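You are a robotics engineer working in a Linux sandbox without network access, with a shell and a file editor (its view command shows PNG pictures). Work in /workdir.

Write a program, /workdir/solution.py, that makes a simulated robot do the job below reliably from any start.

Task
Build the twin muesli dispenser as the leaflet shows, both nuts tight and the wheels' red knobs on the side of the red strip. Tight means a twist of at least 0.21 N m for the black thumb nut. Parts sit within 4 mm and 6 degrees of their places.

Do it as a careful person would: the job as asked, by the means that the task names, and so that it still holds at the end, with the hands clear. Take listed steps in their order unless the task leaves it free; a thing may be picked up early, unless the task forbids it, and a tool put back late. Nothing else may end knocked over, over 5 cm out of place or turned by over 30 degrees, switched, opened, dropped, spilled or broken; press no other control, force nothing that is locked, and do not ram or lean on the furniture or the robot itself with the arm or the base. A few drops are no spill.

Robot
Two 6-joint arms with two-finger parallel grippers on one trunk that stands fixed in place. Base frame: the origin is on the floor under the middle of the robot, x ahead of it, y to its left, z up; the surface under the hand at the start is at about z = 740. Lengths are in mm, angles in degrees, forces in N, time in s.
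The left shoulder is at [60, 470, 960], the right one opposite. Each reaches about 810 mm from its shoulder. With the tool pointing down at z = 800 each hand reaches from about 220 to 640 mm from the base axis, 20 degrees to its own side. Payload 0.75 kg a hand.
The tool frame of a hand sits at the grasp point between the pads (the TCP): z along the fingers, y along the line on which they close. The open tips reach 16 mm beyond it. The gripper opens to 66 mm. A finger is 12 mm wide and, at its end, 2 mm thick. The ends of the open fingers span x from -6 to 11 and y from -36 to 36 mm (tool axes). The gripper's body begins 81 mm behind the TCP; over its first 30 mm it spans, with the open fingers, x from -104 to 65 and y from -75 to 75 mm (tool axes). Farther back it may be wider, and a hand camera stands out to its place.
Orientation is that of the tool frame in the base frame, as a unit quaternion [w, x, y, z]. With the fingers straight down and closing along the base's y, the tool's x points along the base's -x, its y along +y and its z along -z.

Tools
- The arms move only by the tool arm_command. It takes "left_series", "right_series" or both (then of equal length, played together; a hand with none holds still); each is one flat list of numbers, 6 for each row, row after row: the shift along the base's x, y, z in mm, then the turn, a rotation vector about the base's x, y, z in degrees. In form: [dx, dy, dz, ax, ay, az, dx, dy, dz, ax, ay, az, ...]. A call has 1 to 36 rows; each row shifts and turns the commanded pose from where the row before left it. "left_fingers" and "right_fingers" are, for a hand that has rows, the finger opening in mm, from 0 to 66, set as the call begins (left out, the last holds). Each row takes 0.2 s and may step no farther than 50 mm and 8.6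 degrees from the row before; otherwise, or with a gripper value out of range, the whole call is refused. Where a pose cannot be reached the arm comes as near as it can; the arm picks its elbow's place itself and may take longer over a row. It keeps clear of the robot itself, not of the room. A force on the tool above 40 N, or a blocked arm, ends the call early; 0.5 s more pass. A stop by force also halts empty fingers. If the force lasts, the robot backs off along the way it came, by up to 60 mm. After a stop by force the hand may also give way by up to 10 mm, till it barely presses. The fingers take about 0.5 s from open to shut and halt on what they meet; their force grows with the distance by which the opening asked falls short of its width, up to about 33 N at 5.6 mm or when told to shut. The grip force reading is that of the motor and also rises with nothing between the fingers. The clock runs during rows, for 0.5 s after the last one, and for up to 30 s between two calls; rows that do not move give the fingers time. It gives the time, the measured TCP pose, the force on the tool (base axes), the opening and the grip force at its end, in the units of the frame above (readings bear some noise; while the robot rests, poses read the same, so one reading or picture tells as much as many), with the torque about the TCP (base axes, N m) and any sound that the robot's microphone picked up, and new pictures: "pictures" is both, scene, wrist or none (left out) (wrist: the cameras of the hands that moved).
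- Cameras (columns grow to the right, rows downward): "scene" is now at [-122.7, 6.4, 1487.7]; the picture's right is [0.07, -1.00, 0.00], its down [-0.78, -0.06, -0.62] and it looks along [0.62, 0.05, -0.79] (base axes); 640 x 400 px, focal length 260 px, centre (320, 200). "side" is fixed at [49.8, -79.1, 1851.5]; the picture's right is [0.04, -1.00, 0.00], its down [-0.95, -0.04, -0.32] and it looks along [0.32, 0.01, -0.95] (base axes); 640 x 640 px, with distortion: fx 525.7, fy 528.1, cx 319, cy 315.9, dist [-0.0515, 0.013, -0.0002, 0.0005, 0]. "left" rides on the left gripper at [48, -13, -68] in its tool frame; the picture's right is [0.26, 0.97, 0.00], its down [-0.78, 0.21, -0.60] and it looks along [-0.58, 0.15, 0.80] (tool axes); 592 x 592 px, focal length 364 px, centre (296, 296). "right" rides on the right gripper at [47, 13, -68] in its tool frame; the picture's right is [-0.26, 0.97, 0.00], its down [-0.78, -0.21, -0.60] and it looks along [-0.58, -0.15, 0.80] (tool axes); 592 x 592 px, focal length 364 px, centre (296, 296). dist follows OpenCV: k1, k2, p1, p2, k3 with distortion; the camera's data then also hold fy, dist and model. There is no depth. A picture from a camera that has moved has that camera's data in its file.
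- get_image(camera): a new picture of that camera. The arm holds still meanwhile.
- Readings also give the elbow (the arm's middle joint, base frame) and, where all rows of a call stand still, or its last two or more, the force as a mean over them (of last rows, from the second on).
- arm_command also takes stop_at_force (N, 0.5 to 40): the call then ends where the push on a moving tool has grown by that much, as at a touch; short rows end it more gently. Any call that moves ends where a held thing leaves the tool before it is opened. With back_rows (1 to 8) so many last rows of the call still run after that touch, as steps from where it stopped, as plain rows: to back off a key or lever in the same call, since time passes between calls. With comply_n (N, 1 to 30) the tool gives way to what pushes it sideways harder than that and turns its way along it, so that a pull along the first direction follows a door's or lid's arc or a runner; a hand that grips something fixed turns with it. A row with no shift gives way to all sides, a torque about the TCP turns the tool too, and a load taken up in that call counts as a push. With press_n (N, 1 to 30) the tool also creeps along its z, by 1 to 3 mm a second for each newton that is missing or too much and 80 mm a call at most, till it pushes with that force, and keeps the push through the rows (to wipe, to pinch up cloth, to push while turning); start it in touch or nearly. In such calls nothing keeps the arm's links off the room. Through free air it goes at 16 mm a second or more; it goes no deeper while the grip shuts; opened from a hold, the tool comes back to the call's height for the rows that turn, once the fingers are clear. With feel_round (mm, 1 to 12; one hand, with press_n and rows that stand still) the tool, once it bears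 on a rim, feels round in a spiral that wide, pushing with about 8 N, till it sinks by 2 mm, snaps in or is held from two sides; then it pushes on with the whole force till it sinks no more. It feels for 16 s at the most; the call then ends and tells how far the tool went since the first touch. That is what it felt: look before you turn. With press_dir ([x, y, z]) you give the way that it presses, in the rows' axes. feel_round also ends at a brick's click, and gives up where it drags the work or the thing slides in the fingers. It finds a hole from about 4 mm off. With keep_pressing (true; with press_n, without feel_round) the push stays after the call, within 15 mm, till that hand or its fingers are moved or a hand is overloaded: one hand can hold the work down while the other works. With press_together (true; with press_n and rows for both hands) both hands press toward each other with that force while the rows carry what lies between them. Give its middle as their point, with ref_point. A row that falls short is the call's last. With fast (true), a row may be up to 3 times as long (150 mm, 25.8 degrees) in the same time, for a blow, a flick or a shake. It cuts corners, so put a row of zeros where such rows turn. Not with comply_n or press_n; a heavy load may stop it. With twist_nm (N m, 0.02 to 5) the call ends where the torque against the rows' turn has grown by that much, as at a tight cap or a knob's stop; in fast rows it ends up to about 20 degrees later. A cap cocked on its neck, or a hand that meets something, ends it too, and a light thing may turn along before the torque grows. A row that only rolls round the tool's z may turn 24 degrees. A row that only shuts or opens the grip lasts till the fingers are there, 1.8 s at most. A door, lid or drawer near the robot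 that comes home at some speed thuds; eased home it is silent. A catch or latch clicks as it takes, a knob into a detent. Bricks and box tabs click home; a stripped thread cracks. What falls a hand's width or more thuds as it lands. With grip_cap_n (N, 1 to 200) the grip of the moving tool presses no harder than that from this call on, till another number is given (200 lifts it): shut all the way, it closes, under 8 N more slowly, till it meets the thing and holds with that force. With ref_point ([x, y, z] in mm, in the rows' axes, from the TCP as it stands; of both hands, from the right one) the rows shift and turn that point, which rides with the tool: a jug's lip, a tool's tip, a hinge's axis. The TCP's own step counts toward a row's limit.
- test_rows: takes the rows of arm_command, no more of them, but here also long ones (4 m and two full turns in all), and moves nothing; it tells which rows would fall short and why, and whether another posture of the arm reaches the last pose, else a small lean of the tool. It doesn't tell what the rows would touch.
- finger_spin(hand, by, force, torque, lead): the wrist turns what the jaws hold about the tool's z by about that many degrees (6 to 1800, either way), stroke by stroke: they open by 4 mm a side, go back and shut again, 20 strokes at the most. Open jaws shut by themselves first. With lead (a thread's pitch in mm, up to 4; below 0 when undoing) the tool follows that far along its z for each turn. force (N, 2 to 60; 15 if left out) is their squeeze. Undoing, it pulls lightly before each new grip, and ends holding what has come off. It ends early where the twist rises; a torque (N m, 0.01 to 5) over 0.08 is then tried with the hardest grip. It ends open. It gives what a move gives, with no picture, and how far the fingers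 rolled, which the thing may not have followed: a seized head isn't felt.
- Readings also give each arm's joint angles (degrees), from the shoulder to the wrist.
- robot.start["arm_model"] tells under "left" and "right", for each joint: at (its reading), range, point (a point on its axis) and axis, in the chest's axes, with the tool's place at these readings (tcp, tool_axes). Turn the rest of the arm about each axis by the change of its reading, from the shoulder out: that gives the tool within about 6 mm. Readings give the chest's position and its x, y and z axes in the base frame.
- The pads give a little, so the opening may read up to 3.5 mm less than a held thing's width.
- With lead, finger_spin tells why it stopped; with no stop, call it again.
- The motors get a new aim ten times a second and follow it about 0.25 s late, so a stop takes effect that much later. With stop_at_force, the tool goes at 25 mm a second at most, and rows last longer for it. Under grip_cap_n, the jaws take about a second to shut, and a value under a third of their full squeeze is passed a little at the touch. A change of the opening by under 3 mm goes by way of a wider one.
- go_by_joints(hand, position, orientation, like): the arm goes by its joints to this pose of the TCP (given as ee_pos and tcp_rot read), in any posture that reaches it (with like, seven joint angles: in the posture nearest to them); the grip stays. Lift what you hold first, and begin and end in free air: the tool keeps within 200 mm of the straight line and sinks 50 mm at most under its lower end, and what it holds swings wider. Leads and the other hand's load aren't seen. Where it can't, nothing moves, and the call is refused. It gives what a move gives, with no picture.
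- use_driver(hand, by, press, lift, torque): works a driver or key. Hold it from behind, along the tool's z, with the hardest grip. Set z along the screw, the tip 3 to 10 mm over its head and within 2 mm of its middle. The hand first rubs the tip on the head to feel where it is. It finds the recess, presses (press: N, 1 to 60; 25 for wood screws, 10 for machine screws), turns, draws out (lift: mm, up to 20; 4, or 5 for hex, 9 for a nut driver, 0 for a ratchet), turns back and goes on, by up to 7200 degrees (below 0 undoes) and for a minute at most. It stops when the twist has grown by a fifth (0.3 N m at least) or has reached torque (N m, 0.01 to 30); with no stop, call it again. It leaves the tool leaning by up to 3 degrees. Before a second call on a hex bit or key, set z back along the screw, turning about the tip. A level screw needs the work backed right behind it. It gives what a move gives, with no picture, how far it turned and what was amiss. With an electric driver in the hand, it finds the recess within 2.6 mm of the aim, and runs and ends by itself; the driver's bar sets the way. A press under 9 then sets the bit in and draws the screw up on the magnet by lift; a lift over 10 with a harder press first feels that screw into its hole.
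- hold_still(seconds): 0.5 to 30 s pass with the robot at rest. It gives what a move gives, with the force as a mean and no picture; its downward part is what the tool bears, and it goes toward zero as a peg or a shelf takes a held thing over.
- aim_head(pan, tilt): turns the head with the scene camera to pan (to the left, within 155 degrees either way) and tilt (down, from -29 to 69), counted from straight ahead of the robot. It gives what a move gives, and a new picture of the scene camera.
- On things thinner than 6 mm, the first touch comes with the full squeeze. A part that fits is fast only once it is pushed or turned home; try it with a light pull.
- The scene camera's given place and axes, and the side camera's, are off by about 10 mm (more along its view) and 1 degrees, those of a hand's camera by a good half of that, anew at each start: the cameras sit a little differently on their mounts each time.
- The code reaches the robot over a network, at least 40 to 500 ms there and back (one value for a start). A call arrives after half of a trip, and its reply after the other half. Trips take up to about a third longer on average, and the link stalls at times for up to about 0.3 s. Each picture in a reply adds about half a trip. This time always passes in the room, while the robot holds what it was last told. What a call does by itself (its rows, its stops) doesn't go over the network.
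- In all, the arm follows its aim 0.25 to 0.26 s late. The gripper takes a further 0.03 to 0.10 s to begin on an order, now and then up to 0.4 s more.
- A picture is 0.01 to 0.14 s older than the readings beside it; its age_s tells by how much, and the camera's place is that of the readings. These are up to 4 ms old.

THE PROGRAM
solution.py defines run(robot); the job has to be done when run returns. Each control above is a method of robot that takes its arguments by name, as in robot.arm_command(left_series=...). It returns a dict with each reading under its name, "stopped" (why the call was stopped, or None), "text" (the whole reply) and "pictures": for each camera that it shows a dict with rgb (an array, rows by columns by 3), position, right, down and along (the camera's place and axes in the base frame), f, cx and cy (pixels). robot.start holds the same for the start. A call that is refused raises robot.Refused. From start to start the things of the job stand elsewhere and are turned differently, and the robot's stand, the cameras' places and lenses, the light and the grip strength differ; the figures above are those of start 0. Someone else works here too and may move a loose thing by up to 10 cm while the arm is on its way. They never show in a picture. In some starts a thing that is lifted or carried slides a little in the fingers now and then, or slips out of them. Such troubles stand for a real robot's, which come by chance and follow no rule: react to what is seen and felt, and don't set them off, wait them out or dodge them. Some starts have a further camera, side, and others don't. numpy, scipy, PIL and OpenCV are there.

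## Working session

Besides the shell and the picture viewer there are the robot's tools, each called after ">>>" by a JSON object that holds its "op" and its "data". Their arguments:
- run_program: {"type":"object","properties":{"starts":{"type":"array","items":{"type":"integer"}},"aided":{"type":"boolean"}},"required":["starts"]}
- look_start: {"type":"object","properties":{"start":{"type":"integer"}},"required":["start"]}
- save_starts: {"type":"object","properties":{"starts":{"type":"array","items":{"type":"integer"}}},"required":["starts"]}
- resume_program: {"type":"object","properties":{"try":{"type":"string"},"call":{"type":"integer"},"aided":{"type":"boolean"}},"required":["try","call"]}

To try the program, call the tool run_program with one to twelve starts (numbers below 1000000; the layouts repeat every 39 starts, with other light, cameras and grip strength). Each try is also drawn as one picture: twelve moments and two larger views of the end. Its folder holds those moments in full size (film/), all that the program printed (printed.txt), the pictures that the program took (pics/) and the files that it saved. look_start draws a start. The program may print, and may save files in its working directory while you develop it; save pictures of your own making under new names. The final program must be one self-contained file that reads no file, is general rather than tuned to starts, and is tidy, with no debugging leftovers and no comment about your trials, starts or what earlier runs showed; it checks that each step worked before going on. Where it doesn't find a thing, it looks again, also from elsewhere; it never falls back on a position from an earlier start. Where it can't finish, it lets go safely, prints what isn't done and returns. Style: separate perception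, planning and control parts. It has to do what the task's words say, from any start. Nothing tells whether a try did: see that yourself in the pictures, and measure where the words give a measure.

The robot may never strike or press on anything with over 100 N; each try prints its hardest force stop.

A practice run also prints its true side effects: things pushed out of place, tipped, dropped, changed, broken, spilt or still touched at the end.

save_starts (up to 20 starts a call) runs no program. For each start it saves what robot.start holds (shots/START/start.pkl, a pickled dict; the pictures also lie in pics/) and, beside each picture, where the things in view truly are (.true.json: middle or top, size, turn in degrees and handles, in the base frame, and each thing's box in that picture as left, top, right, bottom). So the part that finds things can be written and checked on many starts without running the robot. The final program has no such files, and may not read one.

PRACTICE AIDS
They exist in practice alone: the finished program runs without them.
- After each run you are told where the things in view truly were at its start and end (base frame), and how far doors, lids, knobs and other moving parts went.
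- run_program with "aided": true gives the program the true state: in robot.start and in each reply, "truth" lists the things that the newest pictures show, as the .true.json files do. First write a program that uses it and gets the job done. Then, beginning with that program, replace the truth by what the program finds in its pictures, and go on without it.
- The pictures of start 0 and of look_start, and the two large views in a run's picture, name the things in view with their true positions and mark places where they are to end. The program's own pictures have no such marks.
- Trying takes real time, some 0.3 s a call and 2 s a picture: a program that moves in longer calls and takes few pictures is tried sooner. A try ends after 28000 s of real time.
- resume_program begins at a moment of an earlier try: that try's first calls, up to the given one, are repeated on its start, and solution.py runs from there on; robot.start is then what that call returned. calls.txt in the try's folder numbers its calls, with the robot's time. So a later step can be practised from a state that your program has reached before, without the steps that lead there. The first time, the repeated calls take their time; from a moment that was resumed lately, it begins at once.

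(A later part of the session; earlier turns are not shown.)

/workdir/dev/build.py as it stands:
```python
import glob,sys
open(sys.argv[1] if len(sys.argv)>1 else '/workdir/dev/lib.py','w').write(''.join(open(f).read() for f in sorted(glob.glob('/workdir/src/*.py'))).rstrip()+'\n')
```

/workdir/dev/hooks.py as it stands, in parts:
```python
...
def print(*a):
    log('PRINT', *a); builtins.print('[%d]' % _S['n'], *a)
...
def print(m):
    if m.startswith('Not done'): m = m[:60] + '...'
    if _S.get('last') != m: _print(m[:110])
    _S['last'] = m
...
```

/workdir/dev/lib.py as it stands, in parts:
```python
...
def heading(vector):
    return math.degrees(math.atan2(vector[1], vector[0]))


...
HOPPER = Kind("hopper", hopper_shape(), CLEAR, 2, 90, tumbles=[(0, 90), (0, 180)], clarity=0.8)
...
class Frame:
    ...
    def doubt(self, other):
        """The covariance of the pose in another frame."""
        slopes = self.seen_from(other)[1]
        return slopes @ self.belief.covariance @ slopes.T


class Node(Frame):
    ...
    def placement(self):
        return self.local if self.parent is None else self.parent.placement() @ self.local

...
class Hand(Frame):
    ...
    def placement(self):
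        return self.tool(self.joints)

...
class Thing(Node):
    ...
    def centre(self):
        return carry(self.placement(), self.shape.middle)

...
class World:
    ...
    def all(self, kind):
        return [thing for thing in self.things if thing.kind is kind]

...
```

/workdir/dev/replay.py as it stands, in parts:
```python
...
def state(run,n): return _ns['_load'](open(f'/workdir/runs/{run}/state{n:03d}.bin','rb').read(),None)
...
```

```bash
cd /workdir; cat src/25_parts.py; cat dev/replay.py; cat tmp/mont.py
```

```text
def base_shape():
    shape = Shape(4.0)
    plate = pair(154.6), pair(54.7)
    shape.block(*plate, (3.0, 13.8), STEEL)
    shape.block(pair(140), pair(40), (0, 3.0), BLACK)
    shape.rectangle(*plate, 3.0)
    shape.rectangle(*plate, 13.8)
    shape.block(pair(100), (-55.9, -41.9), (3.0, 14.7), RED)
    shape.rectangle(pair(100), (-55.9, -41.9), 14.7)
    shape.path([(-100, -55.9, 14), (-100, -55.9, 3), (100, -55.9, 3), (100, -55.9, 14)])
    for side in pair(1):
        rod, ring = pose((135 * side, 0, 0)), pose((50 * side, 0, 0))
        shape.drum((3.9, 3.9), (13.8, 120.8), STEEL, frame=rod)
        shape.circle(3.0, 122.0, rod)
        shape.drum((28.9, 28.9), (13.8, 18.9), BLACK, bore=(25, 25), frame=ring, outline=False)
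        for radius, z in itertools.product((25.0, 28.9), (13.8, 18.9)):
            shape.circle(radius, z, ring)
    return shape.finish()


def yoke_shape():
    shape = Shape(3.5)
    for ys in (-28.8, -18.7), (18.7, 28.8):
        shape.block(pair(152.8), ys, (0, 10), WOOD)
    for xs in (-152.8, -68.7), pair(31.3), (68.7, 152.8):
        shape.block(xs, pair(28.8), (0, 10), WOOD)
    for z in 0, 10:
        shape.rectangle(pair(152.8), pair(28.8), z)
        for side in pair(1):
            shape.rectangle((31.3 * side, 68.7 * side), pair(18.7), z)
            shape.circle(4.7, z, pose((135 * side, 0, 0)))
    return shape.finish()


def cup_shape():
    shape = Shape()
    shape.drum((23.3, 27.8), (2.5, 42), WHITE, bore=(20.7, 25.2))
    shape.drum((21.8, 21.8), (0, 2.5), WHITE, outline=False)
    for radius, z in (23.3, 2.5), (27.8, 42), (25.2, 42):
        shape.circle(radius, z)
    return shape.finish()


def pillar_shape():
    shape = Shape()
    shape.drum((11.8, 11.8), (0, 80), BLACK)
    for radius, z in itertools.product((11.8, 4.3), (0, 80)):
        shape.circle(radius, z)
    return shape.finish()


def nut_shape():
    shape = Shape(2.0)
    shape.drum((14.7, 14.7), (5.6, 17), BLACK)
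    shape.drum((9.0, 9.0), (0, 5.6), BLACK, outline=False)
    for radius, z in (9.0, 0), (14.7, 5.6), (14.7, 17), (3.9, 17):
        shape.circle(radius, z)
    return shape.finish()


def chamber_shape():
    shape = Shape()
    outer, inner, spigot, hole = 27.9, 24.6, 17.4, 14.7
    slot = [(8.0, 74), (4.8, 68.5), (4.8, 35.9)]
    for side in pair(1):
        wall = inner * side, outer * side
        shape.block(wall, pair(outer), (12.3, 74), WHITE)
        shape.block(pair(outer), wall, (12.3, 35.9), WHITE)
        for half, zs in (outer, (12.3, 14.9)), (spigot, (0, 12.3)):
            shape.block((hole * side, half * side), pair(half), zs, WHITE)
            shape.block(pair(half), (hole * side, half * side), zs, WHITE)
        for cheek in pair(1):
            shape.solid([(cheek * x, y, z) for y in wall for x, z in slot + [(outer, 35.9), (outer, 74)]], WHITE)
        for half in inner, outer:
            shape.path([(half * side, -half, 74), (half * side, half, 74)])
            rim = [(half, 74)] + slot
            shape.path([(x, half * side, z) for x, z in [(-x, z) for x, z in rim] + rim[::-1]])
    shape.uprights(pair(outer), pair(outer), (12.3, 74))
    for half, z in (outer, 12.3), (hole, 14.9), (spigot, 0):
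        shape.rectangle(pair(half), pair(half), z)
    return shape.finish()


def wheel_shape():
    """The axle runs along y through the origin, which lies amid the paddles; the knob is on the -y side."""
    shape = Shape()
    axle = spun(0, -90)
    shape.drum((14.5, 14.5), (-53.7, -35.9), RED, frame=axle)
    shape.drum((3.9, 3.9), (-35.9, 33.7), STEEL, frame=axle)
    shape.drum((7.0, 7.0), pair(22.4), WHITE, frame=axle, outline=False)
    for radius, z in (14.5, -53.7), (14.5, -35.9), (3.9, 33.7):
        shape.circle(radius, z, axle)
    for angle in range(0, 360, 60):
        paddle = axle @ spun(2, angle)
        shape.block((0, 21), pair(1), pair(22.4), WHITE, paddle)
        shape.path([(7, 0, -22.4), (21, 0, -22.4), (21, 0, 22.4), (7, 0, 22.4)], frame=paddle)
    return shape.finish()


def hopper_shape():
    shape = Shape(3.0)
    for side, (half, zs) in itertools.product(pair(1), ((23.3, (0, 8.1)), (28.0, (8.1, 11.6)))):
        shape.block((21 * side, half * side), pair(half), zs, BLACK)
        shape.block(pair(half), (21 * side, half * side), zs, BLACK)
    for half, z in (21.0, 0), (23.3, 0), (28.0, 8.1), (28.0, 11.6):
        shape.rectangle(pair(half), pair(half), z)
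    shape.drum((27.1, 41.0), (11.6, 30.2), CLEAR, bore=(24.5, 38))
    shape.drum((41.0, 41.0), (30.2, 108), CLEAR, bore=(38, 38))
    for radius, z in (24.5, 11.6), (41.1, 101), (41.1, 108), (38.0, 108):
        shape.circle(radius, z)
    return shape.finish()


def lid_shape():
    shape = Shape(3.0)
    shape.drum((34.5, 34.5), (0, 8.1), BLACK, outline=False)
    shape.drum((41.6, 41.6), (8.1, 12.4), RED, outline=False)
    shape.drum((10.4, 10.4), (12.4, 32), RED)
    for radius, z in (34.5, 0), (41.6, 8.1), (41.6, 12.4), (10.4, 12.4), (10.4, 32):
        shape.circle(radius, z)
    return shape.finish()


def leaflet_shape():
    """The card leans back along x from its foot."""
    shape = Shape(8.0)
    card = spun(1, 30)
    shape.block((0, 3), pair(212), (0, 303), WHITE, card)
    shape.path([(0, -212, 0), (0, 212, 0), (0, 212, 303), (0, -212, 303)], closed=True, frame=card)
    return shape.finish()


@functools.cache
def jaws_shape(opening):
    """The two fingers, with the edges that the hand's camera sees."""
    shape = Shape(1.5)
    back, front, outside = (-0.9, -0.1, 15.6), (8.8, 0.1, 16.0), (8.8, 1.6, 16.0)
    tip = [back, front, outside, (-0.9, 1.4, 15.6), (-23.2, 6.15, -45), (-23.2, 26, -45),
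           (-20, 24.6, -36), (19.3, 24.6, -36), (19.3, 3.5, -36)]
    root = [(x, y, z) for z, xs, ys in ((-32, (-19, 19), (4.5, 23)), (-43, (-25, 31), (5.5, 27)),
                                       (-55, (-26, 32), (7, 28)), (-81, (-22, 22), (7, 29)))
            for x in xs for y in ys]
    for side in pair(1):
        finger = pose((0, side * opening / 2, 0), np.diag([1, side, 1]))
        shape.solid(carry(finger, tip), BLACK)
        shape.solid(carry(finger, root), BLACK)
        shape.path([(-23.2, 6.15, -45), back, front], frame=finger)
        shape.path([outside, (15.0, 15.3, -15)], frame=finger)
    return shape.finish()


@functools.cache
def gripper_shape(side):
    shape = Shape()
    shape.block(pair(25), pair(75), (-112, -80), BLACK)
    shape.solid([(x, y, z) for x, z in ((38, -76), (58, -60), (66, -72), (60, -96), (20, -96))
                 for y in (13 * side - 14, 13 * side + 14)], BLACK)
    shape.solid([(x, y, z) for x, z in ((-104, -112), (-80, -86), (-30, -110), (-30, -150), (-72, -150))
                 for y in pair(26)], BLACK)
    shape.drum((40, 45), (-225, -112), BLACK, outline=False)
    return shape.finish()


def link_shape(radius, length):
    shape = Shape()
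    shape.drum((radius, radius), (-radius, length + radius / 2), BLACK, outline=False)
    return shape.finish()


import sys,re,json,glob,os,pickle,functools
import lib
from lib import *
_src=open('/workdir/dev/hooks.py').read()
_ns=vars(lib); exec('import pickle,io,zlib\n'+_src[_src.index('def _ids():'):_src.index('def _overlay')],_ns)
np.set_printoptions(linewidth=200,suppress=True,precision=2)
NAMES={'dispenser base':BASE,'wooden yoke':YOKE,'portion cup':CUP,'black pillar':PILLAR,'wheel chamber':CHAMBER,'paddle wheel':WHEEL,'clear hopper':HOPPER,'hopper lid':LID,'black thumb nut':NUT}
def state(run,n): return _ns['_load'](open(f'/workdir/runs/{run}/state{n:03d}.bin','rb').read(),None)
@functools.cache
def loglines(run):
    out=[]
    for l in open(f'/workdir/runs/{run}/log.txt'):
        m=re.match(r'\[(\d+) ',l)
        if m: out.append((int(m.group(1)),l))
    return out
@functools.cache
def small(f): return cv2.resize(cv2.imread(f),(148,148),interpolation=cv2.INTER_AREA)
def picture(run,n):
    l=[l for k,l in loglines(run) if k==n and ' look ' in l][0]; name='left' if ' look l' in l else 'right'
    op=float(re.search(r' op (\S+)',l).group(1))
    o=cv2.resize(cv2.imread(f'/workdir/runs/{run}/o{n:03d}.jpg'),(148,148),interpolation=cv2.INTER_AREA).astype(float)
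    fs=[f for f in glob.glob(f'/workdir/runs/{run}/pics/*_{name}.png') if n-3<=int(os.path.basename(f)[:3])<=n*1.15+22]
    f=min(fs,key=lambda f:np.abs(small(f)-o).mean())
    p=json.load(open(f[:-3]+'json')); p['rgb']=cv2.imread(f)[...,::-1].copy()
    return name,p,op
def put(W,name,p,op):
    h=[h for h in W.hands if h.name==name][0]
    steps=[step_between(h.mounts[0],m) for m in h.mounts]
    h.joints=h.linkage.joints(stated_pose(p)@inverse(nudged(h.mounts[0],np.mean(steps,0)))); h.opening=op
    return h
def firsts(run):
    "state call, kind name, call of the first look after it"
    L=loglines(run)
    for i,(n,l) in enumerate(L):
        if 'STATE install' in l:
            k=[m for m,x in L[i:] if ' look ' in x][0]; kind=l.split('the ')[1].split()[0]
            yield n,kind,k,float(l.split(' at ')[1].split()[0])
import sys,cv2,numpy as np
out=sys.argv[1];cols=int(sys.argv[2]);fs=sys.argv[3:]
ims=[]
for f in fs:
    im=cv2.imread(f); 
    c=np.zeros((592,592,3),np.uint8)
    if im.shape[1]>592: im=cv2.resize(im,None,fx=592/im.shape[1],fy=592/im.shape[1],interpolation=cv2.INTER_AREA)
    c[:im.shape[0],:im.shape[1]]=im[:592]
    cv2.putText(c,f.split('/')[-1][:-4],(5,585),0,.6,(0,255,255),1);ims.append(c)
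while len(ims)%cols: ims.append(ims[0]*0)
cv2.imwrite(out,np.vstack([np.hstack(ims[i:i+cols]) for i in range(0,len(ims),cols)]))
```

```bash
cd /workdir; sed -n 342,420p runs/018_start85/log.txt | cut -c1-200; python tmp/mont.py tmp/m.png 3 runs/018_start85/o335.jpg runs/018_start85/o338.jpg runs/018_start85/o340.jpg runs/018_start85/o342.jpg runs/018_start85/o350.jpg runs/018_start85/o387.jpg
```

```text
[325 1091s] PRINT Setback: the hopper is not where it was.
[325 1091s] STATE clear_hands
[327 1098s] GLIMPSE ['hopper [612. 187. 794.] 0']
[327 1098s]   TRUE [('clear hopper', [608.0, 195.0, 794.0], -2.0, 0), ('clear hopper', [608.0, -552.0, 794.0], 47.0, 0)]
[328 1104s]  look l bas 0.73/378/2 yok 0.86/164/1 cha 0.90/281/2 hop 0.98/256/1 lid 0.76/134/3 lid 0.63/30/0  F[ 5. -6.  3.] op 65.9 unsure ['hopper'] 8.3s
[330 1122s]  look r bas 0.69/429/2 yok 0.86/160/1 cha 0.88/268/2 hop 0.87/223/1  F[3. 3. 2.] op 66.0  4.3s
[330 1122s] PREPARE None 0s
[330 1122s] STATE install the hopper at -50 mm along the base
[332 1135s]  look l hop 0.74/368/5  F[-6.  3. -2.] op 26.0  0.6s
[332 1135s] PICK hopper left [608.  190.6 794. ] lean 0 tilt 20 drop 0.0 q [-26.9  36.6  68.5   9.6  57.8 -32. ]
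[333 1138s]  look l hop 0.67/331/2  togo[  9.1  -0.1 -26.3   0.1   0.   -0.3] F[ 5. -2.  1.] op 26.0  0.5s
[334 1142s]  look l hop 0.58/261/3  togo[ 0.8 -0.4  0.9 -0.1 -0.2 -0. ] F[-2.  1. -1.] op 26.0  1.0s
[335 1144s]  look l hop 0.56/256/1  togo[-1.4  0.6 -0.6  0.1  0.4  0. ] F[ 6. -4. -0.] op 26.0  2.0s
[336 1148s]  look l hop 0.58/261/1  togo[ 1.  -0.7  1.7 -0.1 -0.1 -0. ] F[ 2. -1. -1.] op 26.0  1.6s
[338 1153s]  look l *hop 0.52/206/1  inhand[-0.8  0.8 -1.2  0.5 -0.2 -0.4] F[ 8. -4. -1.] op 4.3  1.7s
[339 1160s]  look l *hop 0.47/206/0 cha 0.75/167/4 yok 0.97/17/0 cha 0.57/119/1 lid 0.94/24/1  off[-0.4 -1.3 28.1 -0.1  0.4  0.2] inhand[-0.6  0.9 -1.2  0.5 -0.1 -0.6] F[ 4. -4.  0.] op 4.3  1.8s
[340 1165s]  look l *hop 0.49/206/0 yok 0.98/16/0 cha 0.70/158/1 whe 0.68/38/1 lid 0.94/27/0  off[ 0.6  1.5 12.7  0.2 -0.   0.4] inhand[-0.4  0.9 -1.2  0.4 -0.1 -0.9] F[ 1. -2. -3.] op 4.3  2.0s
[341 1168s]  look l *hop 0.47/206/0 cha 0.72/175/0 yok 0.92/18/0 MISS:cha1 whe 0.64/42/0 lid 0.93/21/0  off[ 0.4 -1.1 14.6 -0.3 -0.2 -0.2] inhand[-0.4  0.9 -1.2  0.4 -0.1 -0.9] F[ 4. -4.  0.] op 4.3  
[342 1172s]  look l *hop 0.48/205/0 cha 0.72/171/1 yok 0.95/18/0 whe 0.63/40/0 lid 0.94/26/0  off[-0.2  1.2 14.4  0.2  0.1 -0. ] inhand[-0.4  0.9 -1.2  0.4 -0.1 -0.9] F[-4.  4. -4.] op 4.3  1.9s
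[343 1176s]  look l *hop 0.48/205/0 yok 0.95/18/0 cha 0.71/168/1 whe 0.68/41/0 lid 0.94/24/0  off[ 0.4 -0.2 13.3 -0.1 -0.   0.2] inhand[-0.3  0.9 -1.2  0.4 -0.1 -0.9] F[-3.  3. -4.] op 4.3  1.8s
[344 1180s]  look l *hop 0.48/206/0 yok 0.98/14/0 cha 0.72/159/0 whe 0.66/39/0 lid 0.93/22/0  off[ 1.3 -1.3  9.1 -0.7 -0.5  0.3] inhand[-0.3  0.9 -1.2  0.3 -0.1 -1. ] F[-6.  6. -2.] op 4.3  2.0s
[344 1180s]   PRESS hopper to 1.1  -> h 9.1 [8.6 9.6]
[345 1185s]  look l *hop 0.47/207/0 cha 0.73/171/0 yok 0.94/16/0 whe 0.61/42/0 lid 0.94/21/0  off[ 0.7 -0.8 15.7 -0.2 -0.1  0.1] inhand[-0.2  0.9 -1.2  0.3 -0.1 -1.1] F[-0.  0. -2.] op 4.3  1.8s
[346 1194s]  look l *hop 0.48/207/1 cha 0.71/166/0 yok 0.98/14/0 whe 0.72/39/0 lid 0.95/20/0  off[ 0.3 -0.5  9.  -0.5 -0.6  0. ] inhand[-0.2  0.9 -1.3  0.4 -0.1 -1.1] F[ 3. -4.  4.] op 4.3  2.0s
[346 1194s]   PRESS hopper to 1.1 circles -> h 9.0 [8.5 9.4]
[347 1199s]  look l *hop 0.47/207/0 cha 0.72/182/1 yok 0.94/21/0 whe 0.67/40/0 lid 0.94/24/0  off[-1.   0.5 16.2  0.   0.1 -0.1] inhand[-0.2  0.9 -1.3  0.4 -0.1 -1.2] F[ 1.  0. -2.] op 4.3  1.8s
[348 1202s]  look l *hop 0.49/207/0 yok 0.95/20/0 cha 0.73/175/1 whe 0.70/41/0 lid 0.94/25/0  off[-0.6  0.9 12.7  0.3  0.2  0.1] inhand[-0.2  0.9 -1.3  0.4 -0.1 -1.3] F[-5.  5. -4.] op 4.3  1.8s
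[349 1212s]  look l *hop 0.47/208/2 cha 0.72/168/1 yok 0.94/14/0 MISS:cha2 whe 0.69/39/0 lid 0.94/16/0  off[ 0.7 -2.5  9.  -1.  -0.6 -0.2] inhand[-0.2  0.9 -1.3  0.5 -0.  -1.3] F[-2.  2.  1.] op 4.3  
[349 1212s]   PRESS hopper to 1.1 circles -> h 9.0 [8.4 9.6]
[350 1216s]  look l *hop 0.48/208/1 cha 0.72/165/1 yok 0.98/13/0 whe 0.62/40/0 lid 0.92/17/0  off[ 1.1 -0.4 17.2 -0.4 -0.4  0.1] inhand[-0.2  0.9 -1.3  0.5 -0.  -1.3] F[ 6. -6.  2.] op 4.3  1.6s
[351 1220s]  look l *hop 0.49/208/0 cha 0.72/179/2 yok 0.93/19/0 whe 0.69/41/0 lid 0.88/22/3  off[-0.4 -0.8 15.3 -0.3 -0.   0.1] inhand[-0.2  0.9 -1.3  0.5 -0.  -1.4] F[ 5. -6.  1.] op 4.3  1.7s
[352 1229s]  look l *hop 0.47/207/1 yok 0.98/12/0 cha 0.71/158/0 whe 0.72/38/0 lid 0.92/18/0  off[ 1.6 -0.9  9.1 -0.5 -0.6 -0.1] inhand[-0.2  0.9 -1.4  0.6 -0.  -1.4] F[-4.  4. -2.] op 4.3  1.7s
[352 1229s]   PRESS hopper to 1.1 circles -> h 9.1 [8.7 9.6]
[353 1233s]  look l *hop 0.47/208/0 cha 0.72/164/1 yok 0.94/15/0 whe 0.69/39/0 lid 0.94/22/0  off[ 0.1  1.2 16.3  0.1 -0.1  0.1] inhand[-0.3  0.9 -1.4  0.6 -0.  -1.4] F[-2.  2. -2.] op 4.3  1.8s
[354 1236s]  look l *hop 0.49/207/0 yok 0.96/18/1 cha 0.63/187/0 whe 0.76/39/0 lid 0.94/27/0  off[-1.2  1.4  9.5  0.3  0.2  0.1] inhand[-0.2  0.9 -1.4  0.6 -0.  -1.4] F[-4.  5. -4.] op 4.3  1.1s
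[355 1239s]  look l *hop 0.47/207/0 cha 0.73/177/2 yok 0.92/21/0 whe 0.62/42/0 lid 0.93/23/0  off[-0.7 -0.4 13.4 -0.1  0.   0.1] inhand[-0.2  0.9 -1.4  0.5 -0.  -1.4] F[ 3. -4. -0.] op 4.3  1.6s
[356 1249s]  look l *hop 0.46/206/1 cha 0.73/174/0 yok 0.93/16/0 whe 0.70/40/0 lid 0.90/17/0  off[ 0.1 -3.3  9.1 -0.8 -0.5 -0.3] inhand[-0.2  0.9 -1.4  0.6  0.1 -1.4] F[ 1. -2.  3.] op 4.3  1.5s
[356 1249s]   PRESS hopper to 1.1 circles -> h 9.1 [8.6 9.6]
[357 1252s]  look l *hop 0.47/206/0 cha 0.73/180/1 yok 0.92/18/0 whe 0.68/40/0 lid 0.93/20/0  off[-1.1 -1.  17.6 -0.2 -0.  -0.1] inhand[-0.2  0.9 -1.4  0.6  0.2 -1.4] F[-2.  2. -2.] op 4.3  1.7s
[358 1256s]  look l *hop 0.47/206/0 cha 0.70/165/6 yok 0.96/17/1 whe 0.71/38/1 lid 0.93/24/1  off[-0.7  1.  12.5  0.4  0.2  0.2] inhand[-0.2  0.9 -1.4  0.6  0.2 -1.4] F[-5.  5. -4.] op 4.3  1.7s
[359 1259s]  look l *hop 0.47/206/0 cha 0.70/166/2 yok 0.94/14/0 whe 0.70/38/0 lid 0.92/19/0  off[ 0.4  0.2 11.7 -0.1 -0.  -0.1] inhand[-0.2  0.9 -1.4  0.6  0.3 -1.4] F[-2.  3. -3.] op 4.3  1.7s
[360 1268s]  look l *hop 0.47/205/0 cha 0.73/156/0 yok 0.88/12/0 whe 0.67/38/0  off[ 2.3 -3.2  9.3 -0.8 -0.7 -0.2] inhand[-0.2  0.9 -1.4  0.6  0.3 -1.4] F[ 4. -5.  3.] op 4.3  1.8s
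[360 1268s]   PRESS hopper to 1.1 circles -> h 9.3 [8.6 9.9]
[361 1272s]  look l *hop 0.48/205/0 cha 0.73/166/0 yok 0.98/13/0 whe 0.62/41/0  off[ 0.2  0.  22.1 -0.2 -0.2  0.1] inhand[-0.1  0.9 -1.4  0.6  0.4 -1.5] F[-8.  9. -6.] op 4.3  1.2s
[362 1275s]  look l *hop 0.46/204/0 cha 0.71/170/2 yok 0.95/17/0 whe 0.70/40/0 lid 0.93/19/0  off[-0.4 -0.8 10.   0.   0.1 -0.2] inhand[-0.1  0.9 -1.4  0.5  0.4 -1.5] F[-2.  1. -4.] op 4.3  1.3s
[363 1284s]  look l MISS:cha3 cha 0.70/145/0 whe 0.64/36/0  off[ 3.3 -1.7  8.5 -0.7 -0.7 -0.1] inhand[-0.1  0.9 -1.4  0.5  0.4 -1.5] F[ 1. -1.  2.] op 4.2  1.3s
[363 1284s]   PRESS hopper to 1.1 circles -> h 8.5 [7.9 9. ]
[364 1287s]  look l *hop 0.47/202/19 cha 0.73/167/0 yok 0.98/13/0 cha 0.50/84/0  off[-0.7 -1.4 17.  -0.2  0.6 -0.1] inhand[-0.2  0.9 -1.4  0.9  1.1 -1.6] F[ 6. -7.  2.] op 4.2  1.5s
[365 1290s]  look l *hop 0.48/203/2 cha 0.71/151/0 whe 0.66/36/0 lid 0.95/13/0  off[ 0.2 -0.1 11.1  0.   0.1  0.3] inhand[-0.3  0.9 -1.4  0.9  1.3 -1.6] F[ 6. -6.  1.] op 3.9  2.0s
[366 1300s]  look l *hop 0.48/202/4 cha 0.70/150/0 whe 0.65/36/0  off[ 0.3 -1.1  8.6 -0.4 -0.1 -0.1] inhand[-0.3  0.9 -1.4  0.9  1.7 -1.6] F[ 5. -5.  4.] op 4.2  1.8s
[366 1300s]   PRESS hopper to 1.1 circles -> h 8.6 [8.4 8.8]
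[366 1300s] PRINT Setback: the hopper does not go in.
[366 1300s] STATE clear_hands
[368 1310s]  look l *hop 0.51/201/5 lid 0.53/105/2  off[-0.9  2.  19.7  0.4  0.3 -0.1] inhand[-0.2  0.9 -1.4  0.8  2.  -1.6] F[ 1.  0. -2.] op 4.0  1.2s
[369 1314s]  look l *hop 0.52/197/2 lid 0.56/97/0  off[ 1.3 -0.2  5.6  0.2 -0.1  0.2] inhand[-0.2  0.9 -1.4  0.7  2.1 -1.5] F[ 3.  0. -2.] op 4.0  1.4s
[370 1317s]  look l *hop 0.53/196/5 lid 0.52/90/0  off[ 0.3 -0.1  0.6 -0.2 -0.  -0.3] inhand[-0.2  0.9 -1.4  0.9  2.3 -1.6] F[-0.  1.  1.] op 4.2  1.3s
[370 1317s]   PRESS hopper to -1.5  -> h 0.6 
[372 1323s]  look l hop 0.72/355/1 lid 0.74/172/2  togo[ -58.   -56.7  -50.7    3.7   -2.2 -178.3] F[ 3. -2.  0.] op 26.4  0.8s
[372 1323s] PLACED hopper table [ 0.4 -0.3  0.5 -0.   0.1 -0.3]
[374 1329s] GLIMPSE ['hopper [404. 275. 794.] 0']
[374 1329s]   TRUE [('clear hopper', [400.0, 278.0, 794.0], -60.0, 0), ('clear hopper', [608.0, -552.0, 794.0], 47.0, 0)]
[375 1336s]  look l bas 0.74/373/2 yok 0.85/165/0 cha 0.90/277/1 hop 1.00/256/1 lid 0.76/133/3 lid 0.63/29/0  F[-2.  2. -1.] op 66.1 unsure ['hopper'] 1.7s
[377 1347s]  look r bas 0.69/435/0 yok 0.87/161/1 cha 0.86/271/1  F[-2. -1. -1.] op 66.0 unsure ['hopper'] 3.4s
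[379 1358s]  look l bas 0.59/83/2 lid 0.80/146/0 yok 0.92/61/0 cha 0.83/75/0 hop 0.80/461/0  F[ 0.  1. -0.] op 66.1  19.8s
[379 1358s] PREPARE None 1s
[379 1358s] STATE install the hopper at -50 mm along the base
[380 1382s]  look l hop 0.83/368/0 lid 0.69/183/0  F[-1.  1. -1.] op 25.9  0.7s
[380 1382s] PICK hopper left [400.4 274.7 794. ] lean 0 tilt 20 drop 0.0 q [-30.7  -1.7 127.   14.8  39.  -42.5]
[381 1385s]  look l hop 0.80/331/1 lid 0.60/154/0  togo[  9.3   0.2 -26.5   0.3   0.1  -0. ] F[ 1. -0. -1.] op 25.9  0.7s
[382 1388s]  look l hop 0.73/269/1 lid 0.71/108/0  togo[ 1.3  1.3 -0.8  0.3 -0.1  0.2] F[ 1. -0.  1.] op 25.9  0.5s
[383 1390s]  look l hop 0.72/261/1 lid 0.69/98/0  togo[ 0.5 -0.1  0.1 -0.   0.1 -0.1] F[ 1. -0. -1.] op 25.9  0.3s
[385 1395s]  look l *hop 0.76/208/1 lid 0.70/170/2  inhand[-0.3  0.8  0.1  0.4  0.  -0.1] F[ 1. -1. -3.] op 4.1  1.0s
[386 1402s]  look l *hop 0.68/208/1 cha 0.75/149/2 yok 0.98/14/0 whe 0.63/41/0 lid 0.94/24/1  off[ 1.2  1.1 23.5  0.2 -0.1  0.3] inhand[-0.3  0.9  0.1  0.3  0.1  0. ] F[ 4. -5.  1.] op 4.1  1.2s
[387 1405s]  look l *hop 0.62/208/0 yok 0.97/17/1 cha 0.74/157/2 whe 0.69/38/0 lid 0.94/26/0  off[ 1.  -0.1 10.1  0.2  0.1  0. ] inhand[-0.3  0.9  0.1  0.3  0.1  0. ] F[ 5. -5. -2.] op 4.1  0.9s
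[388 1409s]  look l *hop 0.65/209/0 yok 0.95/21/1 cha 0.66/166/1 whe 0.79/36/0 lid 0.93/30/2  off[-0.1  0.7  1.5  0.1  0.2  0.3] inhand[-0.3  0.9  0.1  0.2  0.1  0.1] F[ 1. -2. -2.] op 4.1  0.7s
[388 1409s]   PRESS hopper to 1.1  -> h 1.5 [1.6 1.4]
[390 1414s]  look l hop 0.88/365/4 yok 0.85/47/0 cha 0.79/242/0 bas 0.95/16/0 lid 0.96/35/0  F[-6.  8. -6.] op 26.3  2.4s
[390 1414s] PLACED hopper  [-0.1  0.9  0.7  0.   0.1  0.3]
[390 1414s] STATE install the hopper at +50 mm along the base
```

View /workdir/tmp/m.png

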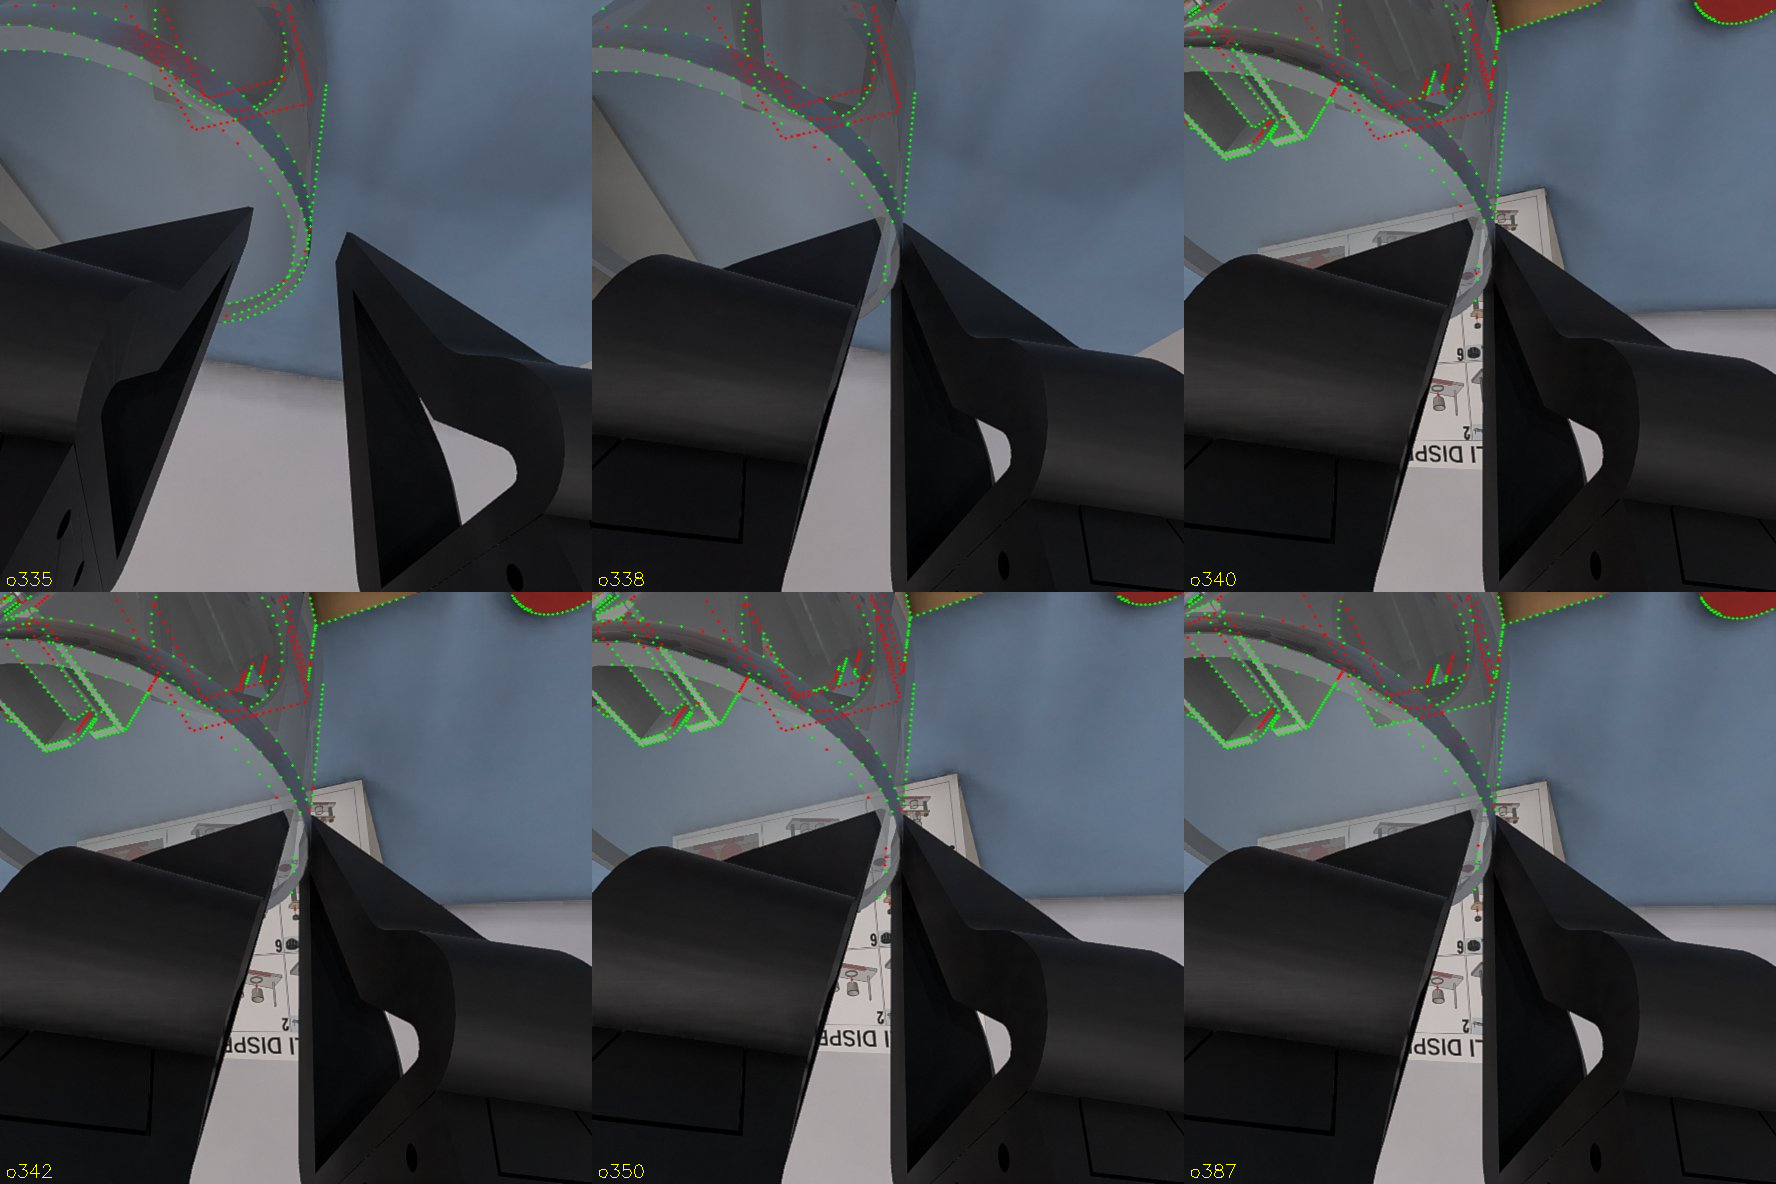

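```bash
cd /workdir; cat src/30_edges.py
```

```text
# ---------------------------------------------------------------------------
# Perception: fitting the models' edges to a picture
# ---------------------------------------------------------------------------

# For each material: its lightness, blueness and redness, then how much each of them varies.
LOOKS = np.array([
    [0.0, 0.45, -0.25, 0.30, 0.08, 0.06],
    [0.25, 0.0, 0.0, 0.45, 0.10, 0.04],
    [-0.9, 0.05, 0.0, 0.25, 0.12, 0.06],
    [-0.4, -1.1, 1.1, 0.30, 0.20, 0.20],
    [-0.1, -0.75, 0.35, 0.35, 0.15, 0.08],
    [0.1, 0.05, 0.0, 0.70, 0.25, 0.12],
    [0.0, 0.25, -0.12, 0.40, 0.25, 0.15],
    [0.0, 0.15, -0.08, 0.50, 0.40, 0.30],
])
CHANNEL_GAINS = np.array([1.0, 1.5, 1.0])


def colour_steps(steps, level):
    """Changes of lightness, blueness and redness from RGB changes about a mean colour."""
    relative = steps / (level + 12.0)
    r, g, b = relative[..., 0], relative[..., 1], relative[..., 2]
    return np.stack([steps.sum(-1) / (level.sum(-1) + 36.0), b - r, r - g], -1)


def stated_pose(picture):
    axes = np.array([picture["right"], picture["down"], picture["along"]], float).T
    return pose(picture["position"], Rotation.from_matrix(axes).as_matrix())


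class View:
    """A picture and its lens. Poses given to its methods are in the camera's frame."""

    def __init__(self, picture):
        self.rgb = cv2.GaussianBlur(picture["rgb"].astype(np.float32), (0, 0), 0.6)
        self.focal = float(picture["f"])
        self.centre = np.array([picture["cx"], picture["cy"]]) - 0.5
        self.size = np.array(self.rgb.shape[1::-1])
        self.hidden = np.zeros(self.rgb.shape[:2], np.uint8)
        self._responses = {}

    def project(self, points):
        return self.centre + self.focal * points[..., :2] / np.maximum(points[..., 2:], 1.0)

    def rays(self, pixels):
        return unit(np.c_[(pixels - self.centre) / self.focal, np.ones(len(pixels))])

    def shows(self, pixels, border=3):
        inside = np.all((pixels >= border) & (pixels <= self.size - 1 - border), -1)
        columns, rows = np.moveaxis(np.clip(np.rint(pixels), 0, self.size - 1).astype(int), -1, 0)
        return inside & (self.hidden[rows, columns] == 0)

    def colours(self, pixels):
        grid = pixels.astype(np.float32)
        return cv2.remap(self.rgb, grid[..., 0], grid[..., 1], cv2.INTER_LINEAR, borderMode=cv2.BORDER_REPLICATE)

    def hide(self, shape, placement, grow):
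        """Leaves out of the picture what a shape covers, and so many pixels around it."""
        mask = np.zeros_like(self.hidden)
        for solid in shape.solids:
            corners = carry(placement, solid)
            if corners[:, 2].mean() > 10:
                outline = cv2.convexHull(np.clip(self.project(corners) * 8, -1e5, 1e5).astype(np.int32))
                cv2.fillConvexPoly(mask, outline, 1, shift=3)
        self.hidden |= cv2.dilate(mask, disc(grow))

    def responses(self, slack):
        """For eight directions, how well an edge across that direction shows within the slack of each pixel."""
        if slack not in self._responses:
            level = cv2.blur(self.rgb, (7, 7))
            gx, gy = (colour_steps(cv2.Sobel(self.rgb, cv2.CV_32F, dx, 1 - dx) / 8, level) * CHANNEL_GAINS
                      for dx in (1, 0))
            xx, xy, yy = ((a * b).sum(-1).astype(np.float32) for a, b in ((gx, gx), (gx, gy), (gy, gy)))
            energy = xx + yy + 1e-9
            strength = energy / (energy + 0.035 ** 2) * (self.hidden == 0)
            maps = []
            for angle in np.arange(8) * np.pi / 8:
                c, s = math.cos(angle), math.sin(angle)
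                along = (c * c * xx + 2 * c * s * xy + s * s * yy) / energy
                sharp = (strength * along ** 6).astype(np.float32)
                soft = cv2.GaussianBlur(cv2.dilate(sharp, disc(slack)), (0, 0), 0.5 + 0.7 * slack)
                maps.append(soft - 0.6 * cv2.blur(soft, (31, 31)))
            self._responses[slack] = np.array(maps)
        return self._responses[slack]


def disc(radius):
    return cv2.getStructuringElement(cv2.MORPH_ELLIPSE, (2 * radius + 1, 2 * radius + 1))


def cast_rays(rays, bodies, margin=0.0):
    """Distance and material of what each of the camera's rays meets first among (shape, pose) pairs."""
    depth, material = np.full(len(rays), np.inf), np.full(len(rays), UNKNOWN)
    for shape, placement in bodies:
        found, kind = shape.cast(inverse(placement)[:3, 3], rays @ placement[:3, :3], margin)
        nearer = found < depth
        depth[nearer], material[nearer] = found[nearer], kind[nearer]
    return depth, material


def image_normals(view, points, tangents):
    along = unit(view.project(points + 0.1 * tangents) - view.project(points))
    return np.c_[-along[:, 1], along[:, 0]]


class Outline:
    """The edges of one thing that should show in a view, and the picture's edges near them."""

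    def __init__(self, view, shape, placement, others=(), behind=UNKNOWN, gap=3.0):
        self.view = view
        points, tangents = shape.edges(inverse(placement)[:3, 3])
        seen, directions = carry(placement, points), tangents @ placement[:3, :3].T
        pixels = view.project(seen)
        length = np.linalg.norm(view.project(seen + shape.spacing * directions) - pixels, axis=1)
        share = np.minimum(length / gap, 1.0)
        keep = np.diff(np.r_[0, np.floor(np.cumsum(share) + 1e-6)]) > 0
        keep = np.nonzero(keep & (seen[:, 2] > 15) & view.shows(pixels))[0]
        distance = np.linalg.norm(seen[keep], axis=1)
        rays = seen[keep] / distance[:, None]
        free = cast_rays(rays, [(shape, placement)], -0.25)[0] > distance - 1.0
        free &= cast_rays(rays, others, 0.5)[0] > distance - 4.0
        keep = keep[free]
        self.points, self.tangents = points[keep], tangents[keep]
        normals = image_normals(view, seen[keep], directions[keep])
        sides = np.vstack([pixels[keep] - 2 * normals, pixels[keep] + 2 * normals])
        materials = cast_rays(view.rays(sides), [(shape, placement), *others])[1].reshape(2, -1)
        before, after = LOOKS[np.where(materials == UNKNOWN, behind, materials)]
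        self.expected = np.clip((after[:, :3] - before[:, :3]) / np.hypot(after[:, 3:], before[:, 3:]), -2, 2) / 2
        self.weights = np.where((materials[0] == materials[1]) & (materials[0] != UNKNOWN), 0.6, 1.0)

    def __len__(self):
        return len(self.points)

    def match(self, placements, slack):
        """How well the edges lie on the picture's at each of many poses."""
        seen = np.einsum("kij,nj->kni", placements[:, :3, :3], self.points) + placements[:, None, :3, 3]
        middle = placements[len(placements) // 2]
        normals = image_normals(self.view, carry(middle, self.points), self.tangents @ middle[:3, :3].T)
        bins = np.rint(np.arctan2(normals[:, 1], normals[:, 0]) * 8 / np.pi).astype(int) % 8
        pixels = np.clip(np.rint(self.view.project(seen)), 0, self.view.size - 1).astype(int)
        return self.view.responses(slack)[bins, pixels[..., 1], pixels[..., 0]] @ self.weights / self.weights.sum()

    def search(self, placement, reach):
        """Collects the best few picture edges across each model edge, within the reach in pixels."""
        seen = carry(placement, self.points)
        self.origins = self.view.project(seen)
        self.normals = image_normals(self.view, seen, self.tangents @ placement[:3, :3].T)
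        offsets = np.arange(-reach - 2, reach + 3.0)
        line = self.origins[:, None] + offsets[:, None] * self.normals[:, None]
        sideways = (self.normals[:, ::-1] * (1, -1))[:, None]
        profile = sum(self.view.colours(line + k * sideways) for k in (-1.2, 0, 1.2)) / 3
        raw = (profile[:, 2:] - profile[:, :-2]) / 2
        steps = colour_steps(raw, cv2.blur(profile, (7, 1))[:, 1:-1]) * CHANNEL_GAINS
        size = np.linalg.norm(steps, axis=-1)
        against = (np.maximum(-steps * self.expected[:, None], 0) * np.abs(steps)).sum(-1) / (size ** 2 + 1e-9)
        slope = np.sqrt((raw ** 2).sum(-1) + 2 * (raw[..., 2] - raw[..., 0]) ** 2)
        left, top, right = slope[:, :-2], slope[:, 1:-1], slope[:, 2:]
        quality = (size ** 2 / (size ** 2 + 0.03 ** 2) * (1 - against) ** 3)[:, 1:-1]
        quality *= (top > left) & (top >= right) & self.view.shows(line[:, 2:-2], 1)
        places = offsets[2:-2] + np.clip(0.5 * (left - right) / np.minimum(left - 2 * top + right, -1e-6), -0.5, 0.5)
        best = np.argsort(-quality, axis=1)[:, :5]
        self.offsets, self.quality = np.take_along_axis(places, best, 1), np.take_along_axis(quality, best, 1)

    def misfit(self, placement, spread):
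        """Each edge's distance to its likeliest picture edge, a weight, and the distance's slope by the pose."""
        seen = carry(placement, self.points)
        moved = ((self.view.project(seen) - self.origins) * self.normals).sum(1)
        gaps = self.offsets - moved[:, None]
        likely = self.quality * np.exp(-0.5 * (gaps / spread) ** 2)
        rows, pick = np.arange(len(gaps)), likely.argmax(1)
        z = seen[:, 2:]
        slope = np.c_[self.normals, -(self.normals * seen[:, :2] / z).sum(1)] * self.view.focal / z
        jacobian = np.c_[slope, np.radians(np.cross(seen - placement[:3, 3], slope))]
        return gaps[rows, pick], likely[rows, pick] * self.weights, jacobian

    def support(self, placement):
        """The share of the edges that lie on an edge of the picture: of all, and of those across each direction."""
        _, matched, jacobian = self.misfit(placement, 1.2)
        slopes = unit(jacobian[:, :3])
        found, wanted = ((slopes.T * weights) @ slopes + 2 * np.eye(3) for weights in (matched, self.weights))
        weakest = np.linalg.eigvals(np.linalg.solve(wanted, found)).real.min()
        return min(matched.sum() / self.weights.sum(), 1.12 * weakest)


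@dataclass
class Sighting:
    """A thing's pose in a camera's frame, with the information and the remaining pull of the picture's edges."""
    placement: np.ndarray
    information: np.ndarray
    pull: np.ndarray
    support: float = 1.0
    edges: int = 0
    surprise: float = 0.0


def settle(outline, placement, expected, prior, spreads):
    """Moves a pose onto the picture's edges, trusting ever closer ones only."""
    for spread in spreads:
        outline.search(placement, int(2.5 * spread) + 1)
        for _ in range(3):
            gaps, weights, jacobian = outline.misfit(placement, spread)
            weighted = jacobian.T * weights / max(spread, 1.2) ** 2
            pull = weighted @ gaps - prior @ step_between(expected, placement)
            placement = nudged(placement, np.linalg.solve(weighted @ jacobian + prior, pull))
    return placement


def likely_poses(outline, expected, covariance, count):
    """Tries a grid of poses over the doubt; gives the best few distinct ones, and the grid's step in pixels."""
    outline.search(expected, 1)
    jacobian = outline.misfit(expected, 1.0)[2]
    root = np.linalg.cholesky(covariance)
    motions, directions = np.linalg.eigh(root.T @ jacobian.T @ jacobian @ root / len(outline))
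    motions = np.sqrt(np.maximum(motions, 1e-9))
    if motions.max() < 0.8:
        return [expected], 1
    for slack in 1, 2, 3, 5, 8, 12:
        halves = np.floor(3.2 * motions / (1.1 * slack) + 0.35).astype(int)
        if np.prod(2 * halves + 1.0) <= 40000:
            break
    cells = np.indices(2 * halves + 1).reshape(6, -1).T - halves
    scaled = cells * 1.1 * slack / motions
    near = (scaled ** 2).sum(1) < 3.6 ** 2
    cells, scaled = cells[near], scaled[near]
    steps = scaled @ (root @ directions).T
    poses = np.tile(expected, (len(steps), 1, 1))
    poses[:, :3, :3] = turn(steps[:, 3:]) @ expected[:3, :3]
    poses[:, :3, 3] += steps[:, :3]
    scores = outline.match(poses, slack) - 0.003 * (scaled ** 2).sum(1)
    best = []
    while len(best) < count and scores.max() > -np.inf:
        best.append(scores.argmax())
        scores[np.abs(cells - cells[best[-1]]).max(1) <= 1] = -np.inf
    return poses[best], slack


def sight(view, shape, expected, covariance, others=(), behind=UNKNOWN, tries=4):
    """Looks for a thing within the doubt about its expected pose. None if too little of it is in view."""
    outline = Outline(view, shape, expected, others, behind, gap=5.0)
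    if len(outline) < 10:
        return None
    covariance = covariance + 1e-6 * np.eye(6)
    prior = np.linalg.inv(covariance)
    starts, slack = likely_poses(outline, expected, covariance, tries)

    def surprise(placement):
        step = step_between(expected, placement)
        return step @ prior @ step

    def merit(start):
        local = outline if slack < 3 else Outline(view, shape, start, others, behind, gap=5.0)
        if len(local) < 10:
            return -1.0, start
        placement = settle(local, start, expected, prior, [s for s in (8, 5, 3, 2, 1.3) if s <= slack + 1.5])
        return local.support(placement) - 0.006 * surprise(placement), placement

    placement = max(map(merit, starts), key=lambda found: found[0])[1]
    outline = Outline(view, shape, placement, others, behind)
    if len(outline) < 12:
        return None
    placement = settle(outline, placement, expected, prior, (1.5, 1.0))
    gaps, weights, jacobian = outline.misfit(placement, 1.0)
    weighted = jacobian.T * weights / 1.2 ** 2
    towards = carry(placement, outline.points).mean(0)
    floor = block_diag(np.outer(towards, towards) * 0.004 ** 2 + 0.15 ** 2 * np.eye(3), 0.15 ** 2 * np.eye(3))
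    floor = lever(placement[:3, 3] - towards) @ floor @ lever(placement[:3, 3] - towards).T
    damping = np.linalg.inv(np.eye(6) + weighted @ jacobian @ floor)
    return Sighting(placement, damping @ weighted @ jacobian, damping @ weighted @ gaps,
                    outline.support(placement), len(outline), surprise(placement))
```

```bash
cd /workdir/dev; export OMP_NUM_THREADS=1; python build.py; cat > ../tmp/h85.py <<'E'
from replay import *
J=state('018_start85',330); W=J.world
for t in W.all(HOPPER): print(t.centre(), heading(t.placement()[:,0]), np.sqrt(np.diag(t.doubt(None))))
E
PYTHONPATH=.:$PYTHONPATH python ../tmp/h85.py; cd ..;  python tmp/mont.py tmp/m.png 3 runs/018_start85/o328.jpg runs/018_start85/o330.jpg runs/018_start85/o332.jpg
```

```text
[ 605.51 -555.74  793.94] 47.15781088673039 [2.1  1.99 0.11 0.06 0.06 0.33]
[607.73 190.23 794.  ] 30.394856792502438 [1.68 2.21 0.15 0.1  0.1  2.54]
```

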